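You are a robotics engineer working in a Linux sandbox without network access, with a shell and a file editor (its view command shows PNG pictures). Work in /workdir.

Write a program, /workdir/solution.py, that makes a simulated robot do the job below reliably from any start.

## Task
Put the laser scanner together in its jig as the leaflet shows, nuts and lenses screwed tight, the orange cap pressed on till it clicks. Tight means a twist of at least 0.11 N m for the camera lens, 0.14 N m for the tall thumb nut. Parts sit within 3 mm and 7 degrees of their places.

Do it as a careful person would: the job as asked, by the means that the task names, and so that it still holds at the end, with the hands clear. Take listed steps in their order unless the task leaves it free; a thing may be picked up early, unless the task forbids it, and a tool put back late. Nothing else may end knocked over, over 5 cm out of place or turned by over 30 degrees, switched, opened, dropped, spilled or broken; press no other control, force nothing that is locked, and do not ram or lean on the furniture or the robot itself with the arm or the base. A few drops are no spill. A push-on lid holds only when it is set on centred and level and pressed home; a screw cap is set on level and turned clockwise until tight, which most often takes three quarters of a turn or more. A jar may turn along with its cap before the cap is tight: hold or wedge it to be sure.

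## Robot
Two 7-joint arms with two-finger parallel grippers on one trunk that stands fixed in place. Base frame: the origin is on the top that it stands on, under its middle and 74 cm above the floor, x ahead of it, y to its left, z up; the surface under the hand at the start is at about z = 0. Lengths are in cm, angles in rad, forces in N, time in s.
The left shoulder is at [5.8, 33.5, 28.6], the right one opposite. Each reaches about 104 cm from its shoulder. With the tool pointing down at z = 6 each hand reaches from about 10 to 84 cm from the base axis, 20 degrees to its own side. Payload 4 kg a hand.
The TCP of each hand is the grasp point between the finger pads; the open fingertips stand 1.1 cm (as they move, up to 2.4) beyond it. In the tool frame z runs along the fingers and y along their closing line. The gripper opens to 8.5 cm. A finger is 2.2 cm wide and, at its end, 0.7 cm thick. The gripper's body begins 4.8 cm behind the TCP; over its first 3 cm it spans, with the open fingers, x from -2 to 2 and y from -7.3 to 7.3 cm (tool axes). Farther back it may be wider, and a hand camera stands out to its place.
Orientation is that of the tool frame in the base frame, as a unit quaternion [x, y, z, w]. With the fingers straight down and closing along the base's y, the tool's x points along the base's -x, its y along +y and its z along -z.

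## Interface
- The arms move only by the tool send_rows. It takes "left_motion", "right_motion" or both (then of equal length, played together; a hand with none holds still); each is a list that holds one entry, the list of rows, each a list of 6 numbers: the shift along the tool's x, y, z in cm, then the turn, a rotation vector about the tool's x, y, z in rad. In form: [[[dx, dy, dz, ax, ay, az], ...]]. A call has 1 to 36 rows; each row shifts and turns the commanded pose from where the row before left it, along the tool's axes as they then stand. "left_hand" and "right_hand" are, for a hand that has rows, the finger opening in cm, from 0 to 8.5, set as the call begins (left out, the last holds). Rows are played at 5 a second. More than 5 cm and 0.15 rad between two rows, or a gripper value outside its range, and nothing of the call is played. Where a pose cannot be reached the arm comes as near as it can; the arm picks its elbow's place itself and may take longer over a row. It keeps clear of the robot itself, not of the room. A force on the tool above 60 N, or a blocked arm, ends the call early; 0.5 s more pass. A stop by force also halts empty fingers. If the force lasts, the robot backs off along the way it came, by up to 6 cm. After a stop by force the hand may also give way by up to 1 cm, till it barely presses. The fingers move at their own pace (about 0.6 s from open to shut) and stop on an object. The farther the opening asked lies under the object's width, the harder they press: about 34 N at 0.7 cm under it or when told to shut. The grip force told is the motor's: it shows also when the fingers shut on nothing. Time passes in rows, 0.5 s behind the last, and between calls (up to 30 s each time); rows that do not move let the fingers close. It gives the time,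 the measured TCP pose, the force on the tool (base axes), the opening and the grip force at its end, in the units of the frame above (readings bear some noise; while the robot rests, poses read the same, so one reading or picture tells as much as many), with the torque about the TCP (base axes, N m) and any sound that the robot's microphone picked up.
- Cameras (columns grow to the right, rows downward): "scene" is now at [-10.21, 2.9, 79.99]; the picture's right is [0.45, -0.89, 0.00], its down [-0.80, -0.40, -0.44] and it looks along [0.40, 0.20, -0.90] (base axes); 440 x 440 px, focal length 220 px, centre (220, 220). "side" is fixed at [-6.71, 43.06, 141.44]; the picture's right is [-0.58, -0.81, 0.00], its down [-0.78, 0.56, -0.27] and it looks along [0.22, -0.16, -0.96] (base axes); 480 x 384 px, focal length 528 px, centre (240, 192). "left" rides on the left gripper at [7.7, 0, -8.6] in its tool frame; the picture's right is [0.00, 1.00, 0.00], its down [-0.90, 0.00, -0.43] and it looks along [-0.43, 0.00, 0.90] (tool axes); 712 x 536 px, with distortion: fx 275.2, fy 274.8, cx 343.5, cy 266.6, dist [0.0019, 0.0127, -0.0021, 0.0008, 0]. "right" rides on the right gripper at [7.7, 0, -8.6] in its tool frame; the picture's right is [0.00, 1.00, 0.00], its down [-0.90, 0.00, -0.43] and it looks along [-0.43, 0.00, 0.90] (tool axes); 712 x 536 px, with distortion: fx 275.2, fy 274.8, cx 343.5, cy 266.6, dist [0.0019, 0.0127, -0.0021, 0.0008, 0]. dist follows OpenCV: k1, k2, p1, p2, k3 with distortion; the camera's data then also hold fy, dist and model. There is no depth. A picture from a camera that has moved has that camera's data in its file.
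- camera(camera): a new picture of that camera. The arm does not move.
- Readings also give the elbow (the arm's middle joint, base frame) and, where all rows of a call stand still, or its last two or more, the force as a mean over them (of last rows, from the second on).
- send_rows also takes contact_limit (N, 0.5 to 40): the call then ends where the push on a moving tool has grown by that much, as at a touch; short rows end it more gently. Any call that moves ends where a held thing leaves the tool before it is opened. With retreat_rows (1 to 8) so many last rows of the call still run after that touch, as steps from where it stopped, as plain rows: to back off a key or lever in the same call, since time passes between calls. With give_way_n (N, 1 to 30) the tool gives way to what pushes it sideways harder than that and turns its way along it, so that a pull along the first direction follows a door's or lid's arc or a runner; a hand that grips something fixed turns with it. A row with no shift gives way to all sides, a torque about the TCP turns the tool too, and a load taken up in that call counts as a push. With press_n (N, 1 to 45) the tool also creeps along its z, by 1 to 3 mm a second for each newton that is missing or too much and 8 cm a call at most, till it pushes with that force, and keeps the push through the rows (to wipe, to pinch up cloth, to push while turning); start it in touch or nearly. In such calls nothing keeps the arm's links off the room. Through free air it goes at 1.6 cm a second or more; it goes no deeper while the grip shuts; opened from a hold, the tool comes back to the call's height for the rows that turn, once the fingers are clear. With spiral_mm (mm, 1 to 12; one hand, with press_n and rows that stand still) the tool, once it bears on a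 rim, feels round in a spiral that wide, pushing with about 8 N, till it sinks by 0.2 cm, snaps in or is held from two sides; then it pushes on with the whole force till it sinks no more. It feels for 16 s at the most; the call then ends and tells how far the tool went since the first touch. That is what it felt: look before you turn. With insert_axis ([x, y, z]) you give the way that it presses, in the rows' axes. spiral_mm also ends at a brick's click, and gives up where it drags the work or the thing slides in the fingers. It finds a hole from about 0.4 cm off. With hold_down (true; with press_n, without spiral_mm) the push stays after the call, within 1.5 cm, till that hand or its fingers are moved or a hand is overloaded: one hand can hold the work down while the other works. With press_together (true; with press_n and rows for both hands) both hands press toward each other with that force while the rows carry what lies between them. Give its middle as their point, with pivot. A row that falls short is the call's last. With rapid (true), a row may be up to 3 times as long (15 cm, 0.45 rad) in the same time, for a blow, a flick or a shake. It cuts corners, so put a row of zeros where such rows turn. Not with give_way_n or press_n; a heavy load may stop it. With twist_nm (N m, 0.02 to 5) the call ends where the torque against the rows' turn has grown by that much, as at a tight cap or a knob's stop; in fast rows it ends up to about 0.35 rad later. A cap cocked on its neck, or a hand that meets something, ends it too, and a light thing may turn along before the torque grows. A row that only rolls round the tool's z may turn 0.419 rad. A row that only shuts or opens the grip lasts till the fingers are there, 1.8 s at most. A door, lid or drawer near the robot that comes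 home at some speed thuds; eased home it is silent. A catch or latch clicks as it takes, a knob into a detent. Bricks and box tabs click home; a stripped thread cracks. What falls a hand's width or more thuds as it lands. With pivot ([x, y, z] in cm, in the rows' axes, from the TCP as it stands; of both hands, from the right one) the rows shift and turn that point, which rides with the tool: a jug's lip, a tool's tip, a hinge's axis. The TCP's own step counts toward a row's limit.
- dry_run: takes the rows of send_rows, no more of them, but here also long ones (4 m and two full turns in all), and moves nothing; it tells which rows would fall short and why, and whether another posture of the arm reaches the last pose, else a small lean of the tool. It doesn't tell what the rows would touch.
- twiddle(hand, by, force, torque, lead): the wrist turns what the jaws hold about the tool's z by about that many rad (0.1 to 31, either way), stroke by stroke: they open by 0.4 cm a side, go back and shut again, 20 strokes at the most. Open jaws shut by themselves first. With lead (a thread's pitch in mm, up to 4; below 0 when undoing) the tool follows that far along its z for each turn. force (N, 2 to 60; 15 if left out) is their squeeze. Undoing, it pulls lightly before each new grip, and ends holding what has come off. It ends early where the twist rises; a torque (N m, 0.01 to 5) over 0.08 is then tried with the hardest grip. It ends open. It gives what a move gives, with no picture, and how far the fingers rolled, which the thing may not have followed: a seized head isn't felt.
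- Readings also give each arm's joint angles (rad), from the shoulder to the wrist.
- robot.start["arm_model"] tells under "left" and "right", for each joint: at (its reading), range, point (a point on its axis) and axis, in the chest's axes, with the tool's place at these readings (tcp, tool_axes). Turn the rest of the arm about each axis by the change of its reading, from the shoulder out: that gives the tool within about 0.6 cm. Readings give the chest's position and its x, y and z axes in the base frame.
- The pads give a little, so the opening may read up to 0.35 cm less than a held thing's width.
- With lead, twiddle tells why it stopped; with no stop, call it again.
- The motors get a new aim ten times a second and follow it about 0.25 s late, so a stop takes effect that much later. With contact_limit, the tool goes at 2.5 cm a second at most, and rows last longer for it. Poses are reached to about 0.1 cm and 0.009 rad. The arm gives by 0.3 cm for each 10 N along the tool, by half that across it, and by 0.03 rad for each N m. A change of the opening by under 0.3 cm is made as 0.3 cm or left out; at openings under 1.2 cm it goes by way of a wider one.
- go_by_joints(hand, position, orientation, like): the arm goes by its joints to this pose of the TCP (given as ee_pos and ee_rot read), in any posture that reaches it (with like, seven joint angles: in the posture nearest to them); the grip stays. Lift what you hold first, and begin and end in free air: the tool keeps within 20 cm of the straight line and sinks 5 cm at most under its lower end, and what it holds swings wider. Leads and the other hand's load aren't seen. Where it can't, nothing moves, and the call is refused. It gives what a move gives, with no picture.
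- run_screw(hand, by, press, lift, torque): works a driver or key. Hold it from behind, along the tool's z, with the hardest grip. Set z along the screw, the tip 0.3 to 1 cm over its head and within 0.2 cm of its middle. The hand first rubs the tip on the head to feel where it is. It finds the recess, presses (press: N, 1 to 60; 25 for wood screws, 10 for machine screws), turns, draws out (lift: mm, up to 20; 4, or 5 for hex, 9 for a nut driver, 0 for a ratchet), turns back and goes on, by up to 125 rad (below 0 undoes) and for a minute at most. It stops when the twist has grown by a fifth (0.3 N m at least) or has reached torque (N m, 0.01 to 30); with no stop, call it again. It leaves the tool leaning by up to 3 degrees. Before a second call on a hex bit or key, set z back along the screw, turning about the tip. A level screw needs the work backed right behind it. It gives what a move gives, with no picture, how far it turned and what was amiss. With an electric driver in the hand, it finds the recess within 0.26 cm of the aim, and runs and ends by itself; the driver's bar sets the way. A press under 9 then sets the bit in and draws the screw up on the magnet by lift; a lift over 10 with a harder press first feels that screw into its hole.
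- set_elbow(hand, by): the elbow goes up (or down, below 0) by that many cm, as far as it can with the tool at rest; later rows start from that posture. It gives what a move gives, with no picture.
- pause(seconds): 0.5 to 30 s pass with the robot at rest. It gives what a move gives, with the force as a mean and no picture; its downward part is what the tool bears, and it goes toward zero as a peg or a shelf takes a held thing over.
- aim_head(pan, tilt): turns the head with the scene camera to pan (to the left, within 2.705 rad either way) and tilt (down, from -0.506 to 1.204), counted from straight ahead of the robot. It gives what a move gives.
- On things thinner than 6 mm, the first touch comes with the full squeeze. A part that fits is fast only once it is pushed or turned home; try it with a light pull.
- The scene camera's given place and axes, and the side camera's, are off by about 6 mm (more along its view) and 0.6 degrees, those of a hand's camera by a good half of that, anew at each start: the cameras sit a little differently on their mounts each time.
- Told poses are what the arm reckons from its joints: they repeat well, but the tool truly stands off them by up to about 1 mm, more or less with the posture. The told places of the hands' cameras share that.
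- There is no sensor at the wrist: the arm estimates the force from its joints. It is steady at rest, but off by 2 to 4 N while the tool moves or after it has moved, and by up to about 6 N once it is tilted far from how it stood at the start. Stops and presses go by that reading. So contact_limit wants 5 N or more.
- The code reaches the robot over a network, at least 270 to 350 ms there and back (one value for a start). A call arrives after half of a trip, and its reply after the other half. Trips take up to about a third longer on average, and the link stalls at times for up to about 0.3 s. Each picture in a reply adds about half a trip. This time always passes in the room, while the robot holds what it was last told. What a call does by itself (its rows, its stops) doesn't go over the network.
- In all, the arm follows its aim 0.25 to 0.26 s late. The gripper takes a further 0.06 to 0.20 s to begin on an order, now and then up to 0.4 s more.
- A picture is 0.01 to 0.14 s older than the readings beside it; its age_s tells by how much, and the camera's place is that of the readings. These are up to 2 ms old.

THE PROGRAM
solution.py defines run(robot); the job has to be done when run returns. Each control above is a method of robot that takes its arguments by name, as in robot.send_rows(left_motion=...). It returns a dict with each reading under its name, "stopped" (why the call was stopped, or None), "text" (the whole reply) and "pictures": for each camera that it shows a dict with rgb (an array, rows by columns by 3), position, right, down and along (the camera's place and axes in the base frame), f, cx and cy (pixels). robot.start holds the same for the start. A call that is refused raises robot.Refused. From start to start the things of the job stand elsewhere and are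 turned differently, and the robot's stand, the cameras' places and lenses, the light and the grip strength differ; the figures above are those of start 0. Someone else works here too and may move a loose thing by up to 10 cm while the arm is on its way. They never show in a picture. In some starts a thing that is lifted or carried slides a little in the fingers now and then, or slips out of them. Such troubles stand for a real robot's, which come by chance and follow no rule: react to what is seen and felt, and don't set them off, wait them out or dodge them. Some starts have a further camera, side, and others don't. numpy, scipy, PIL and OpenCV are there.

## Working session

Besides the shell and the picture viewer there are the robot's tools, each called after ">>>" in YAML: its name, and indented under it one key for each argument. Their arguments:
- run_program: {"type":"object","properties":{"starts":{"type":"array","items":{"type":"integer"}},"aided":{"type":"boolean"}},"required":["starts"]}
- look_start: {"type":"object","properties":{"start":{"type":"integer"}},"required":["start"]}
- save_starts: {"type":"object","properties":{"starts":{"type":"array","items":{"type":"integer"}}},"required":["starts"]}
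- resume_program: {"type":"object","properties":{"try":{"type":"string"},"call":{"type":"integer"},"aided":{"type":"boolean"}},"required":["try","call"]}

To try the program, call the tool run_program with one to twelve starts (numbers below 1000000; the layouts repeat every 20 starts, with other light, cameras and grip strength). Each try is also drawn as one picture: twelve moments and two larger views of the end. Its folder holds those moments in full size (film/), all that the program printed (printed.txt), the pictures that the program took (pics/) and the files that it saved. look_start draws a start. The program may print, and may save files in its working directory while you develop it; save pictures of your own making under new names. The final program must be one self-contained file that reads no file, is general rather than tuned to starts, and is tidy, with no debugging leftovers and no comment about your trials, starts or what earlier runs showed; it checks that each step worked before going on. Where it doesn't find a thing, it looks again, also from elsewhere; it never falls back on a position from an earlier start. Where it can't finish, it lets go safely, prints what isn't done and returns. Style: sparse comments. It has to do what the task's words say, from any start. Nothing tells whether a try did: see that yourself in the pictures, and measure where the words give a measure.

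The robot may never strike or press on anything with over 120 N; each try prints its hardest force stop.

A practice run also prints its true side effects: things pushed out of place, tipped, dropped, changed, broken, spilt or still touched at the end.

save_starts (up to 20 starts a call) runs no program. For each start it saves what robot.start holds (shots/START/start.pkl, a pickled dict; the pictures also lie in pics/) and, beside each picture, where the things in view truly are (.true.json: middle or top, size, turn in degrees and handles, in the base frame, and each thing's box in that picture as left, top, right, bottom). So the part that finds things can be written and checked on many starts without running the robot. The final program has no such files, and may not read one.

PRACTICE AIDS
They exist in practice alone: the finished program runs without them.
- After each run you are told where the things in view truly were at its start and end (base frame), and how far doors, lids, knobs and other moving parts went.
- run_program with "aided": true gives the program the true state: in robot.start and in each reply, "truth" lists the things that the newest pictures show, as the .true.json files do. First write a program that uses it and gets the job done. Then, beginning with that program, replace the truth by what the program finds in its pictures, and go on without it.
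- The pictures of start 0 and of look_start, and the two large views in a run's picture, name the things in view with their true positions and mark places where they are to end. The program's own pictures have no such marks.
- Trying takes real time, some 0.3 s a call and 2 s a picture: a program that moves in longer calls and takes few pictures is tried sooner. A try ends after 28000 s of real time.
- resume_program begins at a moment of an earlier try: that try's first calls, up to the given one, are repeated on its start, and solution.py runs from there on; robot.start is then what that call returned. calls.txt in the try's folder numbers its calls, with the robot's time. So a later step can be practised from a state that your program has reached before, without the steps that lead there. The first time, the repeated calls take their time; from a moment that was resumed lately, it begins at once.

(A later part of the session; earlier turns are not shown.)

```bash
                    (self.loose if thing.kind.leans else self.fixed).append(thing)
                    wanted.remove(thing.kind.name)
                if not found:
                    break

    def survey(self):
        hints, views = self.loose, self.sweep(again=True)
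        self.loose = []
        self.recognise(views, SEARCH_ORDER, self.missing(), hints)

    def prepare(self):
        """Learn the room, calibrate the hand cameras on the jig, and find all things."""
        views = [self.view(self.robot.start["pictures"]["scene"])]
        for pan in (-0.35, 0.55):
            self.robot.aim_head(pan=pan, tilt=1.0)
            views.append(self.view(self.robot.camera(camera="scene")["pictures"]["scene"]))
        self.room = Room(views)
        self.settle()
        for arm in sorted(self.arms, key=lambda arm: norm(arm.parking.q - arm.q)):
            self.park(arm)
        survey = self.sweep(masked=False)
        self.room = Room(views + survey)
        self.settle()
        survey = list(map(self.room.mask, survey))
        for _ in range(3):
            self.recognise(survey, [("jig",)], ["jig"])
            if self.fixed:
                break
            survey = self.sweep(again=True)
        else:
            raise Setback("the jig is nowhere to be seen")
        jig = self.fixed[0]
        for arm in sorted(self.arms, key=lambda arm: arm.is_parked):
            x, y, _ = shoulder(arm.side) - jig.place
            for turned in (-1.6, 0, 1.6):
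                survey += self.look(jig.place, [(7, 0, 24)], arm, np.arctan2(y, x) + turned * SIDES[arm.side])
        calibrate(jig, [view for view in survey if norm(view.camera[:3, 3] - jig.place) < 42], [arm.mount for arm in self.arms])
        boards = ("optics board", "casing board")
        self.recognise(survey, [SEARCH_ORDER[0], boards, *SEARCH_ORDER[1:]], [*boards, *self.missing()])

    def settle(self):
        for arm in self.arms:
            arm.parking = self.parking(arm)
            hand = hand_balls(8.5)
            arm.parked = np.r_[column(limbs(arm.side, arm.parking.q), 5.0), column(apply(arm.parking.tool, hand[:, :3]), hand[:, 3])]
            arm.home = arm.parking.q

    def inspect(self, views, place, radius, names):
        """Find anew the loose things around a place, and those named."""
        near = [thing for thing in self.loose if within(place, radius)(thing.place[None])[0]]
        self.loose = [thing for thing in self.loose if thing not in near]
        names = [thing.kind.name for thing in near] + [name for name in names if all(thing.kind.name != name for thing in near)]
        found = find(names, views, self.things() + self.duds, within(place, radius + 1), near, 0.25) if views else []
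        self.loose += found
        return found

    def locate(self, name, seat):
        """A loose thing of this name, seen from close by."""
        for _ in range(5):
            guess = max((thing for thing in self.loose if thing.kind.name == name), key=lambda thing: thing.merit, default=None)
            if guess is None:
                self.survey()
                continue
            move = self.plan(guess, seat) if guess.merit else None
            views = self.look(guess.place, CLOSE_EYES, move and move.arm)
            rivals = [rival for rival in SEARCH_ORDER[-1] if name in SEARCH_ORDER[-1] and rival in self.missing()]
            found = [thing for thing in self.inspect(views, guess.place, 4.0, rivals) if thing.kind.name == name]
            if found:
                return min(found, key=lambda thing: norm(thing.place - guess.place))
            if views:
                self.loose += find([name], views, self.things() + self.duds, within(guess.place, 18))
        raise Setback(f"no {name} is to be found")

    def align(self, views, others=()):
        """Fit the jig and what is in it to the views. Returns by how much it seems too high."""
        body = [self.fixed[0], *self.placed]
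        motion, (borne, length) = refine(body, views, others, np.array([0.2, 0.2, 0.1, 1e-4, 1e-4, 0.01]), (0.3, 0.12, 0.07))
        if borne < 0.2 * length:
            raise Setback("the jig is not where it was")
        for thing in body:
            thing.T = raised(motion, -motion[2, 3]) @ thing.T
        return motion[2, 3]

    def seat(self, step):
        """Where a part belongs, going by what it goes on or in."""
        frame = (self.placed or self.fixed)[0].T
        seat = flat(*frame[:2, 3], UNDERSIDE, yaw_of(frame)) @ shift(step.x, step.y, step.foot + SHAPES[step.name].height / 2)
        for host in self.placed[1:]:
            if host.kind.name == step.host and norm((host.T - seat)[:2, 3]) < 1:
                seat[:2, 3] = (seat + host.T)[:2, 3] / 2
        return seat

    # ---- handling

    def pick(self, thing, move):
        arm, grip, kind = move.arm, move.grip, thing.kind
        self.travel(arm, self.backed(arm, move.pick, -7 * move.pick.tool[:3, 2]), min(grip.width + move.play, 8.5))
        seen = Judge(kind, [self.picture(arm)], self.things(thing)).fit(thing.T, SNUG, (0.2, 0.08))
        if seen.merit < 0.12:
            raise Setback(f"the {kind.name} is no longer there")
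        tool = seen.T @ inv(thing.T) @ move.pick.tool
        arm.move(tool @ shift(z=-4))
        if not arm.move(tool, 0.5, touch=8) and gap(arm.pose, tool)[0] > 0.3:
            arm.move(tool @ shift(z=-7))
            raise Setback(f"something is in the way of the {kind.name}")
        hold = inv(arm.pose) @ tool @ inv(move.hold)
        arm.set_jaws(0)
        if not -0.45 < arm.width - grip.width < 0.3:
            self.let_go(arm, grip.width + move.play)
            raise Setback(f"the fingers missed the {kind.name}")
        self.loose.remove(thing)
        arm.held, arm.grip = Thing(kind, hold), grip
        arm.move(raised(arm.pose, 1.8), 0.6)

    def let_go(self, arm, opening):
        arm.held = None
        arm.set_jaws(opening)
        arm.move(arm.pose @ shift(z=-6), 1.5)

    def lower(self, arm, target, entry):
        """Come down on the target till it is felt. Returns how far above it the tool stopped."""
        arm.move(raised(target, entry + 0.3), 1.0)
        for _ in range(2):
            if arm.move(raised(target, -0.5), 0.16, touch=5) or (arm.pose - target)[2, 3] < 0.25:
                break
        return (arm.pose - target)[2, 3]

    def set_down(self, arm, stance):
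        self.travel(arm, self.backed(arm, stance, [0, 0, 4]))
        self.lower(arm, stance.tool, 1.2)
        self.loose.append(Thing(arm.held.kind, stance.tool @ arm.held.T))
        self.let_go(arm, arm.grip.width + 1.4)

    def put_aside(self, arm):
        """Set what is held down in the open, as near upright as it goes."""
        relief = Relief(self.things())
        for face in sorted(arm.grip.faces(), key=tilt_of):
            _, stance = self.spot(arm, arm.grip, inv(arm.held.T), face, arm.pose[:3, 3], relief, [arm])
            if stance:
                return self.set_down(arm, stance)
        raise Setback(f"there is no place for the {arm.held.kind.name}")

    def sight_held(self, arm, view):
        """Find how the part sits between the pads."""
        kind, tool = arm.held.kind, arm.pose
        judge = Judge(kind, [view], [], resting=False)
        firm = judge.fit(tool @ arm.held.T, np.array([0.08, 0.04, 0.06, 0.005, 0.025, 0.005]), (0.2, 0.08), tool[:3, :3])
        arm.held.T = inv(tool) @ firm.T
        return firm

    def insert(self, arm, step):
        """Put the held part in its seat, or on the start of its thread."""
        grip, stop = arm.grip, THREADS[step.name].length if step.name in THREADS else 0
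        turns = grip.turns[grip.turns[:, 2, 2] > 0]
        (cost, number, stances), = self.reaches([arm], grip, inv(arm.held.T)[None], self.seat(step) @ turns, grip.width + RELEASE,
                                                Relief(self.things()))
        if not np.isfinite(cost[0]):
            raise Setback(f"the {step.name} can't be put in as it is held")
        target = stances.tool[0]
        self.travel(arm, self.backed(arm, Stance(target, stances.q[0]), [0, 0, step.entry + 3]))
        for _ in range(3):
            arm.move(raised(target, step.entry + 1.3), 1.0)
            view = self.picture(arm)
            held = self.sight_held(arm, view)
            arm.error[2] -= self.align([view], [held])
            target = self.seat(step) @ turns[number[0]] @ inv(arm.held.T)
            start, arm.heard = raised(target, stop), ""
            self.lower(arm, start, step.entry - stop)
            for options in {}, {"spiral_mm": 4}:
                arm.press(13 if step.name == "cap" else 8, **options)
                if (arm.pose - start)[2, 3] < min(0.35, (step.entry - stop) / 2 + 0.03):
                    return target
            arm.move(raised(arm.pose, 1.0), 0.5)
        raise Setback(f"the {step.name} won't go in")

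    def screw(self, arm, step):
        """Turn the part down its thread till it stops twice running at the torque."""
        thread, axis, turned, stops = THREADS[step.name], arm.pose @ arm.held.T, 0.0, 0
        tips = self.seat(step)[2, 3] - SHAPES[step.name].height / 2 + thread.tips + 0.1
        arm.held, whole = None, 2 * PI * thread.length / thread.pitch
        while stops < 2:
            if turned > 1.5 * whole + 8:
                raise Setback(f"the {step.name} doesn't draw tight")
            reply = arm.call("twiddle", hand=arm.side, by=13 if turned else 3, force=15, torque=thread.torque, lead=10 * thread.pitch)
            turned += max(reply["fingers rolled"], 0.5)
            if "hold nothing" in arm.stopped:
                raise Setback(f"the {step.name} has come off")
            stops = (stops if reply["fingers rolled"] < 0.8 else 0) + 1 if "torque asked" in arm.stopped else 0
            height = tips + thread.length * max(1 - turned / whole, 0) + fingertip(arm.grip.width)
            arm.move(flat(*axis[:2, 3], height, yaw_of(arm.pose) + PI) @ DOWN, 0.5, touch=10)

    def click(self, arm, step):
        """Push on the cap's top with shut fingers, unless it has clicked already."""
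        for force in (18, 28):
            if not arm.heard:
                top = self.seat(step)[:3, 3] + [0, 0, SHAPES[step.name].height / 2 + fingertip(0)]
                arm.set_jaws(0)
                self.lower(arm, pose(arm.pose[:3, :3], top), 1.0)
                arm.press(force)
                arm.move(raised(arm.pose, 5))

    def review(self, arm, step):
        """Look whether the part is in its place, and note where everything in the jig has settled."""
        seat, kind = self.seat(step), KINDS[step.name]
        views = self.look(seat[:3, 3], CLOSE_EYES, arm)
        self.align(views, [Thing(kind, seat)])
        judge = Judge(kind, views, self.things())
        thing = judge.fit(self.seat(step))
        distance, angle = kind.gap(thing.T, self.seat(step))
        if thing.merit < 0.15 or distance > 0.3 or angle > 0.12:
            self.loose.append(Thing(kind, thing.T, 0))
            raise Setback(f"the {step.name} is not in its place")
        self.placed.append(Thing(kind, self.seat(step)))
        for thing in self.placed:
            if thing is self.placed[-1] or thing.kind.name in ("shell", "camera", "laser"):
                thing.T = refine([thing], views, self.things(thing), SNUG * [1, 1, 0.1, 0.01, 0.01, 0.5], (0.2, 0.08))[0] @ thing.T

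    def attempt(self, step):
        """One move with the step's part. Tells whether that was the last."""
        thing = self.locate(step.name, self.seat(step))
        move = self.plan(thing, self.seat(step))
        if move is None:
            raise Setback(f"the {step.name} can't be got at")
        arm = move.arm
        self.pick(thing, move)
        if move.outcome:
            self.set_down(arm, move.outcome)
            return False
        self.insert(arm, step)
        try:
            if step.name in THREADS:
                self.screw(arm, step)
        finally:
            self.let_go(arm, arm.grip.width + RELEASE)
        if step.name == "cap":
            self.click(arm, step)
        self.review(arm, step)
        return True

    def recover(self, setback):
        for arm in self.arms:
            if arm.held and isinstance(setback, Slip):
                self.loose.append(Thing(arm.held.kind, pose(p=arm.pose[:3, 3] * [1, 1, 0] + UP), 0))
                arm.held = None
            if arm.held:
                self.put_aside(arm)

    def assemble(self):
        for step in STEPS[len(self.placed):]:
            for tries in range(10, -1, -1):
                try:
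                    if self.attempt(step):
                        break
                except Setback as setback:
                    if not tries:
                        raise
                    self.recover(setback)
            else:
                raise Setback(f"the {step.name} won't stand upright")


def run(robot):
    job = Job(robot)
    try:
        job.prepare()
        job.assemble()
    except Setback as setback:
        print(f"Not done: {', '.join(job.missing())}; {setback}.")
    for arm in job.arms:
        if not arm.is_parked:
            job.park(arm)
EOF
sed -i 's/self.held, self.grip, self.heard = None, None, ""/self.held, self.grip, self.heard, self.is_parked = None, None, "", False/' src/f_room.py
python build.py && time python -c "
from lib import *
for g in GRIPS: print(g.kind.name,g.width,len(g.tools),g.cost.min().round(2),g.cost.max().round(2),len(g.faces()))
print([len(a) for a in hand_points(3.0)])"
```

```text
shell 5.8 3352 0.44 2.09 2
shell 5.8 3352 0.44 2.09 2
cover 5.8 3360 0.43 1.0 2
card 0.3 3360 0.44 1.55 2
card 7.6 3056 0.49 2.23 4
battery 1.0 3360 0.43 1.09 2
battery 7.0 3322 0.46 2.0 4
laser 1.22 494 0.76 2.28 4
laser 1.8 2860 0.51 2.37 4
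camera 3.0 3360 0.43 0.83 4
nut 2.2 2478 0.79 2.31 4
ring 4.2 2330 0.94 2.19 4
cap 2.1 2566 0.7 2.26 4
lens 2.8 2864 0.51 2.41 4
[334, 1016]
real	0m5.461s
user	0m4.468s
sys	0m0.262s
```

```bash
cd /workdir && wc -l src/*.py *.py && cat build.py par.sh
```

```text
   119 src/a_geometry.py
    75 src/b_arm.py
   140 src/c_shapes.py
   154 src/d_parts.py
   345 src/e_vision.py
   167 src/f_room.py
   255 src/g_plan.py
   383 src/h_job.py
    45 base.py
     6 build.py
    44 data.py
    46 dev_bot.py
    33 dev_e1.py
    33 dev_e2.py
    28 dev_e3.py
    73 dev_survey.py
    89 dims.py
    32 kin0.py
  1638 lib.py
   842 solution.py
    23 t1.py
    41 t10.py
    20 t11.py
    41 t12.py
    15 t13.py
     8 t14.py
    22 t15.py
    20 t16.py
    37 t17.py
    14 t2.py
    32 t3.py
    10 t4.py
    16 t5.py
    11 t6.py
    30 t7.py
    19 t8.py
    19 t9.py
    28 vis.py
  4953 total
import sys,glob
src=''.join(open(f).read() for f in sorted(glob.glob('/workdir/src/*.py')))
open('/workdir/lib.py','w').write(src)
if len(sys.argv)>1:
    extra=''.join('\n'+open(f).read() for f in sys.argv[1:] if f!='final')
    open('/workdir/solution.py','w').write(src.rstrip('\n')+'\n'+extra)
export OPENBLAS_NUM_THREADS=1; (python $1 "range(0,10)" $2 > o1.txt 2>&1 & python $1 "range(10,20)" $2 > o2.txt 2>&1; wait); cat o1.txt o2.txt
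```

```bash
cd /workdir && cat src/a_geometry.py src/b_arm.py src/c_shapes.py
```

```text
"""Assemble the laser scanner in its jig. Lengths are in cm, poses are 4x4 matrices."""
import functools
from collections import namedtuple

import cv2
import numpy as np
from scipy.spatial.transform import Rotation

PI = np.pi
UP = np.array([0.0, 0.0, 1.0])
RNG = np.random.default_rng(0)
cv2.setNumThreads(1)


class Setback(Exception):
    """A step did not come off and may be tried afresh."""


class Slip(Setback):
    """What was held has left the fingers."""


# ---------------------------------------------------------------- geometry

def norm(v):
    return np.linalg.norm(v, axis=-1)


def unit(v):
    v = np.asarray(v, float)
    return v / np.maximum(norm(v), 1e-9)[..., None]


def wrap(angle):
    return (angle + PI) % (2 * PI) - PI


def pose(R=None, p=(0, 0, 0)):
    R, p = np.eye(3) if R is None else R, np.asarray(p, float)
    T = np.zeros(np.broadcast_shapes(R.shape[:-2], p.shape[:-1]) + (4, 4))
    T[..., :3, :3], T[..., :3, 3], T[..., 3, 3] = R, p, 1
    return T


def shift(x=0.0, y=0.0, z=0.0):
    return pose(p=np.stack(np.broadcast_arrays(x, y, z), -1))


def turn(axis, angle):
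    angle = np.asarray(angle, float)
    i, j = (("xyz".index(axis) + k) % 3 for k in (1, 2))
    T = np.tile(np.eye(4), angle.shape + (1, 1))
    T[..., i, i] = T[..., j, j] = np.cos(angle)
    T[..., j, i], T[..., i, j] = np.sin(angle), -np.sin(angle)
    return T


def inv(T):
    R = np.swapaxes(T[..., :3, :3], -1, -2)
    return pose(R, -(R @ T[..., :3, 3:])[..., 0])


def apply(T, points):
    return points @ np.swapaxes(T[..., :3, :3], -1, -2) + T[..., None, :3, 3]


def spread(poses, points):
    """A fast and coarse apply() for many poses."""
    T = np.float32(poses)
    moved = (T[:, :3, :3].reshape(-1, 3) @ np.float32(points).T).reshape(len(T), 3, len(points)) + T[:, :3, 3:]
    return np.swapaxes(moved, 1, 2)


def rotation(vector):
    return Rotation.from_rotvec(vector).as_matrix()


def rotvec(R):
    return Rotation.from_matrix(R[..., :3, :3]).as_rotvec()


def nudge(T, step):
    """Shift T by step[:3] and turn it about its own origin by step[3:], in base axes."""
    return pose(rotation(step[..., 3:]) @ T[..., :3, :3], T[..., :3, 3] + step[..., :3])


def raised(T, height):
    return shift(z=height) @ T


def gap(A, B):
    """Distance and angle between two poses."""
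    trace = np.sum(A[..., :3, :3] * B[..., :3, :3], (-1, -2))
    return norm(A[..., :3, 3] - B[..., :3, 3]), np.arccos(np.clip((trace - 1) / 2, -1, 1))


def yaw_of(T):
    return np.arctan2(T[..., 1, 0], T[..., 0, 0])


def tilt_of(T):
    return np.arccos(np.clip(T[..., 2, 2], -1, 1))


def flat(x, y, z, yaw):
    return shift(x, y, z) @ turn("z", yaw)


def line(A, B, step=4.0, angle=0.13):
    """Poses on the straight way from A (left out) to B."""
    way = np.r_[B[:3, 3] - A[:3, 3], rotvec(B @ inv(A))]
    n = int(max(norm(way[:3]) / step, norm(way[3:]) / angle)) + 1
    return nudge(A, np.arange(1, n + 1)[:, None] / n * way)


def grid(*axes):
    return [a.ravel() for a in np.meshgrid(*axes, indexing="ij")]


# ---------------------------------------------------------------- arms

SIDES = {"left": 1, "right": -1}
UPPER_ARM, FOREARM, HAND = 42.08, 31.435, 30.95
JOINT_SIGNS = {"left": np.array([-1, 1, 1, 1, 1, 1, 1]), "right": np.array([1, 1, -1, 1, -1, 1, -1])}
JOINT_LIMITS = np.array([3.054, 2.199, 3.054, 2.53, 3.054, 2.042, 3.054])
LINKS = np.array([[0, 0.54, 0], [0, 0.635, 21.04], [0, -0.64, 21.04], [0, -0.635, 20.84],
                  [0, -0.02, 10.595], [0, -0.015, 16.745], [0, 0, 14.205]])
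FLANGE = turn("z", PI)
DOWN = turn("y", PI)
MOUNT = shift(7.7, 0, -8.6) @ turn("y", -0.4451) @ turn("z", PI / 2)


def shoulder(side):
    return np.array([6.0, 33.0 * SIDES[side], 28.6])


def forward(side, q):
    """The frames of the seven joints and of the tool, along the first axis."""
    q = np.asarray(q) * JOINT_SIGNS[side]
    frames = [pose(p=np.broadcast_to(shoulder(side), q.shape[:-1] + (3,)))]
    for i, link in enumerate(LINKS * [1, SIDES[side], 1]):
        frames.append(frames[-1] @ turn("zy"[i % 2], q[..., i]) @ pose(p=link))
    frames[-1] = frames[-1] @ FLANGE
    return np.array(frames)


def inverse(side, T, swivel):
    """Joint angles for tool poses, with the elbow swung from straight up by swivel."""
    wrist = T[..., :3, 3] - HAND * T[..., :3, 2] - shoulder(side)
    cosine = (norm(wrist) ** 2 - UPPER_ARM ** 2 - FOREARM ** 2) / (2 * UPPER_ARM * FOREARM)
    bend = np.arccos(np.clip(cosine, -1, 1))
    lift = np.arctan2(FOREARM * np.sin(bend), UPPER_ARM + FOREARM * np.cos(bend))[..., None]
    across = unit(np.cross(UP, wrist))
    out = np.cos(swivel) * np.cross(unit(wrist), across) + np.sin(swivel) * across
    upper = np.cos(lift) * unit(wrist) + np.sin(lift) * out
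    sign = np.where(np.sum(upper[..., :2] * wrist[..., :2], -1) < 0, -1, 1)
    q1, q2 = np.arctan2(sign * upper[..., 1], sign * upper[..., 0]), sign * np.arccos(upper[..., 2])
    A = turn("z", q1) @ turn("y", q2)
    fore = (inv(A)[..., :3, :3] @ (wrist - UPPER_ARM * upper)[..., None])[..., 0]
    q3 = np.arctan2(fore[..., 1], fore[..., 0])
    M = inv(A @ turn("z", q3) @ turn("y", bend)) @ T @ FLANGE
    sign = np.where(M[..., 0, 2] < 0, -1, 1)
    q = [q1, q2, q3, bend, np.arctan2(sign * M[..., 1, 2], sign * M[..., 0, 2]), sign * tilt_of(M),
         np.arctan2(sign * M[..., 2, 1], -sign * M[..., 2, 0])]
    return np.stack(q, -1) * JOINT_SIGNS[side]


def slack(q):
    """How far postures are from the joints' ends; negative where they won't do."""
    margins = JOINT_LIMITS - np.abs(q) - [0.1, 0.1, 0.1, 0.015, 0.1, 0.1, 0.1]
    return np.minimum((margins * [1, 1, 1, 4, 1, 1, 1]).min(-1), q[..., 3] - 0.3)


def follow(side, q, path):
    """The postures that the arm takes along a path of rows: it moves its joints least."""
    postures = []
    for T in path:
        for _ in range(2):
            frames = forward(side, q)
            axes = np.array([frames[i, :3, 2 - i % 2] for i in range(7)]) * JOINT_SIGNS[side][:, None]
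            J = np.r_[np.cross(axes, frames[7, :3, 3] - frames[:7, :3, 3]).T / 100, axes.T]
            error = np.r_[(T - frames[7])[:3, 3] / 100, rotvec(T @ inv(frames[7]))]
            q = q + J.T @ np.linalg.solve(J @ J.T + 1e-5 * np.eye(6), error)
        postures.append(q)
    return np.array(postures)


def limbs(side, q):
    """Points along the arm, from its shoulder to the back of the gripper."""
    joints = np.moveaxis(forward(side, q)[[1, 3, 5, 6], ..., :3, 3], 0, -2)
    weights = np.array([np.interp(np.r_[0:1:6j, 1.2:2:5j, 2.33:3:3j], range(4), row) for row in np.eye(4)])
    return weights.T @ joints


# ---------------------------------------------------------------- shapes

def box(colour, size_x, size_y, z0, z1, x=0.0, y=0.0, wall=0.0, corner=0.0):
    """An upright prism on a rounded rectangle; with a wall it is a frame or tube."""
    return colour, (x, y, (z0 + z1) / 2, size_x / 2, size_y / 2, (z1 - z0) / 2, corner, wall)


def rod(colour, diameter, z0, z1, x=0.0, y=0.0, wall=0.0):
    return box(colour, diameter, diameter, z0, z1, x, y, wall, diameter / 2)


def spot(colour, diameter, z, x=0.0, y=0.0):
    return rod(colour, diameter, z - 0.01, z + 0.01, x, y)


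def outline(hx, hy, corner, spacing):
    """Points, outward normals and lengths along a rounded rectangle."""
    points, normals, lengths = [], [], []
    for k, (a, b) in enumerate([(hx, hy), (hy, hx)] * 2):
        R = turn("z", k * PI / 2)[:2, :2]
        for size, curved in ((2 * (b - corner), False), (corner * PI / 2, True)):
            if size < 0.01:
                continue
            n = int(size / spacing + 0.37) + 1
            s = (np.arange(n) + 0.5) / n
            out = np.c_[np.cos(s * curved * PI / 2), np.sin(s * curved * PI / 2)]
            at = [a - corner, b - corner] + corner * out if curved else np.c_[a + 0 * s, size * (s - 0.5)]
            points.append(at @ R.T), normals.append(out @ R.T), lengths.append(np.full(n, size / n))
    return np.concatenate(points), np.concatenate(normals), np.concatenate(lengths)


def column(xy, z):
    return np.c_[xy, np.broadcast_to(z, len(xy))]


def sphere(n):
    z = 1 - (2 * np.arange(n) + 1) / n
    angle = np.arange(n) * 2.39996
    return np.c_[np.sqrt(1 - z * z) * np.cos(angle), np.sqrt(1 - z * z) * np.sin(angle), z]


class Shape:
    """A union of prisms, given from its foot up. Its origin is at half its height."""

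    def __init__(self, height, prisms, spacing=0.25):
        self.height, self.spacing = height, spacing
        self.colours = [colour for colour, _ in prisms]
        self.prisms = np.array([numbers for _, numbers in prisms]) - np.eye(8)[2] * height / 2
        self.low = (self.prisms[:, :3] - self.prisms[:, 3:6]).min(0)
        self.high = (self.prisms[:, :3] + self.prisms[:, 3:6]).max(0)
        self.radius = norm(np.maximum(self.high, -self.low))
        self.rims, self.barrels = self._edges()

    def distance(self, points):
        P = self.prisms.astype(np.float32)
        x, y, z = (np.abs(np.float32(points[..., None, k]) - P[:, k]) - P[:, 3 + k] for k in range(3))
        x, y = x + P[:, 6], y + P[:, 6]
        side = np.hypot(np.maximum(x, 0), np.maximum(y, 0)) + np.minimum(np.maximum(x, y), 0) - P[:, 6]
        side = np.where(P[:, 7] > 0, np.abs(side + P[:, 7] / 2) - P[:, 7] / 2, side)
        return (np.hypot(np.maximum(side, 0), np.maximum(z, 0)) + np.minimum(np.maximum(side, z), 0)).min(-1)

    def blocks(self, points, directions):
        """Whether rays from these points run into the shape."""
        along, hit = np.full(points.shape[:-1], 0.06), False
        for k in range(14):
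            distance = self.distance(points + along[..., None] * directions)
            hit = hit | (distance < -0.008)
            along = along + np.maximum(distance + 0.03, 0.04 + 0.025 * k)
        return hit

    def _walls(self, spacing):
        for index, (x, y, z, hx, hy, hz, corner, wall) in enumerate(self.prisms):
            for inset in {0.0, wall}:
                size = hx - inset, hy - inset, max(corner - inset, 0)
                yield index, np.array([x, y]), z, hz, size, -1 if inset else 1, outline(*size, spacing)

    def _edges(self):
        """Points with tangents on the fixed edges, and the round walls whose edges depend on the view."""
        rims, barrels = [], []
        for _, middle, z, hz, (hx, hy, corner), sign, (at, out, _) in self._walls(self.spacing):
            for level in (z + hz, z - hz) if hz > 0.02 else (z,):
                rims.append(np.c_[column(middle + at, level), column(out[:, ::-1] * [-1, 1], 0)])
            n = int(2 * hz / self.spacing + 0.37)
            for level in z + hz * ((2 * np.arange(n) + 1) / max(n, 1) - 1):
                if corner == 0:
                    corners = middle + np.transpose(grid([-hx, hx], [-hy, hy]))
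                    rims.append(np.c_[column(corners, level), np.tile(UP, (4, 1))])
                elif corner > hx - 0.01 and sign > 0:
                    barrels.append([*middle, level, hx])
        rims = np.concatenate(rims)
        return rims[self.distance(rims[:, :3]) > -0.02], np.array(barrels).reshape(-1, 4)

    def edges(self, eye):
        """Edge points and tangents for an eye in the shape's frame, hidden ones included."""
        towards = eye[:2] - self.barrels[:, :2]
        angle = np.arctan2(towards[:, 1], towards[:, 0])
        spread = np.arccos(np.minimum(self.barrels[:, 3] / norm(towards), 1))
        found = [self.rims]
        for a in (angle + spread, angle - spread):
            at = self.barrels[:, :3] + self.barrels[:, 3:] * np.c_[np.cos(a), np.sin(a), 0 * a]
            found.append(np.c_[at, np.tile(UP, (len(a), 1))])
        return np.concatenate(found)

    def surface(self, spacing):
        """Rows of point, normal, area and prism number that cover the outside."""
        rows = []
        for index, middle, z, hz, (hx, hy, corner), sign, (at, out, lengths) in self._walls(spacing):
            n = int(2 * hz / spacing) + 1
            for level in z + hz * ((2 * np.arange(n) + 1) / n - 1) if hz > 0.02 else ():
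                rows.append(np.c_[column(middle + at, level), column(sign * out, 0), column(lengths * 2 * hz / n, index)])
            if sign > 0:
                depth = self.prisms[index, 7] or min(hx, hy)
                n = int(depth / spacing) + 1
                for inset in (np.arange(n) + 0.5) * depth / n:
                    at, out, lengths = outline(hx - inset, hy - inset, max(corner - inset, 0), spacing)
                    for up in (1, -1):
                        rows.append(np.c_[column(middle + at, z + up * hz), column(0 * out, up), column(lengths * depth / n, index)])
        rows = np.concatenate(rows)
        return rows[self.distance(rows[:, :3] + 0.005 * rows[:, 3:6]) > 0]


def fingertip(width):
    """How far the fingertips stand beyond the TCP."""
    return np.interp(width, [0, 1.5, 3, 4.5, 5.85, 7.2, 8.5], [2.4, 2.42, 2.36, 2.19, 1.92, 1.56, 1.09])


def gripper_pieces(width):
    """The gripper as convex slabs in the tool frame: (x from, x to, outline in y and z)."""
    h, t = width / 2, fingertip(width)
    knuckle = np.interp(width, [0, 3, 8.5], [-6.0, -6.6, -8.5])
    finger = [(-1.1, 1.1, [(h, t), (h + 0.72, t), (h + 0.72, t - 3.8), (h, t - 3.8)]),
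              (-0.8, 0.8, [(h + 0.7, t - 0.7), (h + 1.35, t - 0.8), (h + 1.45, t - 3.8), (h + 0.7, t - 3.8)]),
              (-1.4, 1.4, [(h + 0.1, t - 3.75), (h + 3.1, t - 3.9), (6.9, knuckle), (3, -9), (1, -6)]),
              (-1.95, 1.95, [(h + 0.1, t - 4.2), (h + 1.2, t - 3.8), (h + 1.5, t - 4.8), (2, -8), (0.7, -7)])]
    mirrored = [(a, b, [(-y, z) for y, z in corners]) for a, b, corners in finger]
    body = [(-1.95, 1.95, 3.8, -4.7, -10), (-3.8, 3.8, 3.8, -9.4, -20), (-5.6, -3.2, 1.6, -7.8, -11.8),
            (6.4, 9.8, 1.7, -8.0, -11.8), (3.5, 8.1, 4.6, -13.6, -16)]
    return finger + mirrored + [(a, b, [(y, z0), (y, z1), (-y, z1), (-y, z0)]) for a, b, y, z0, z1 in body]
```

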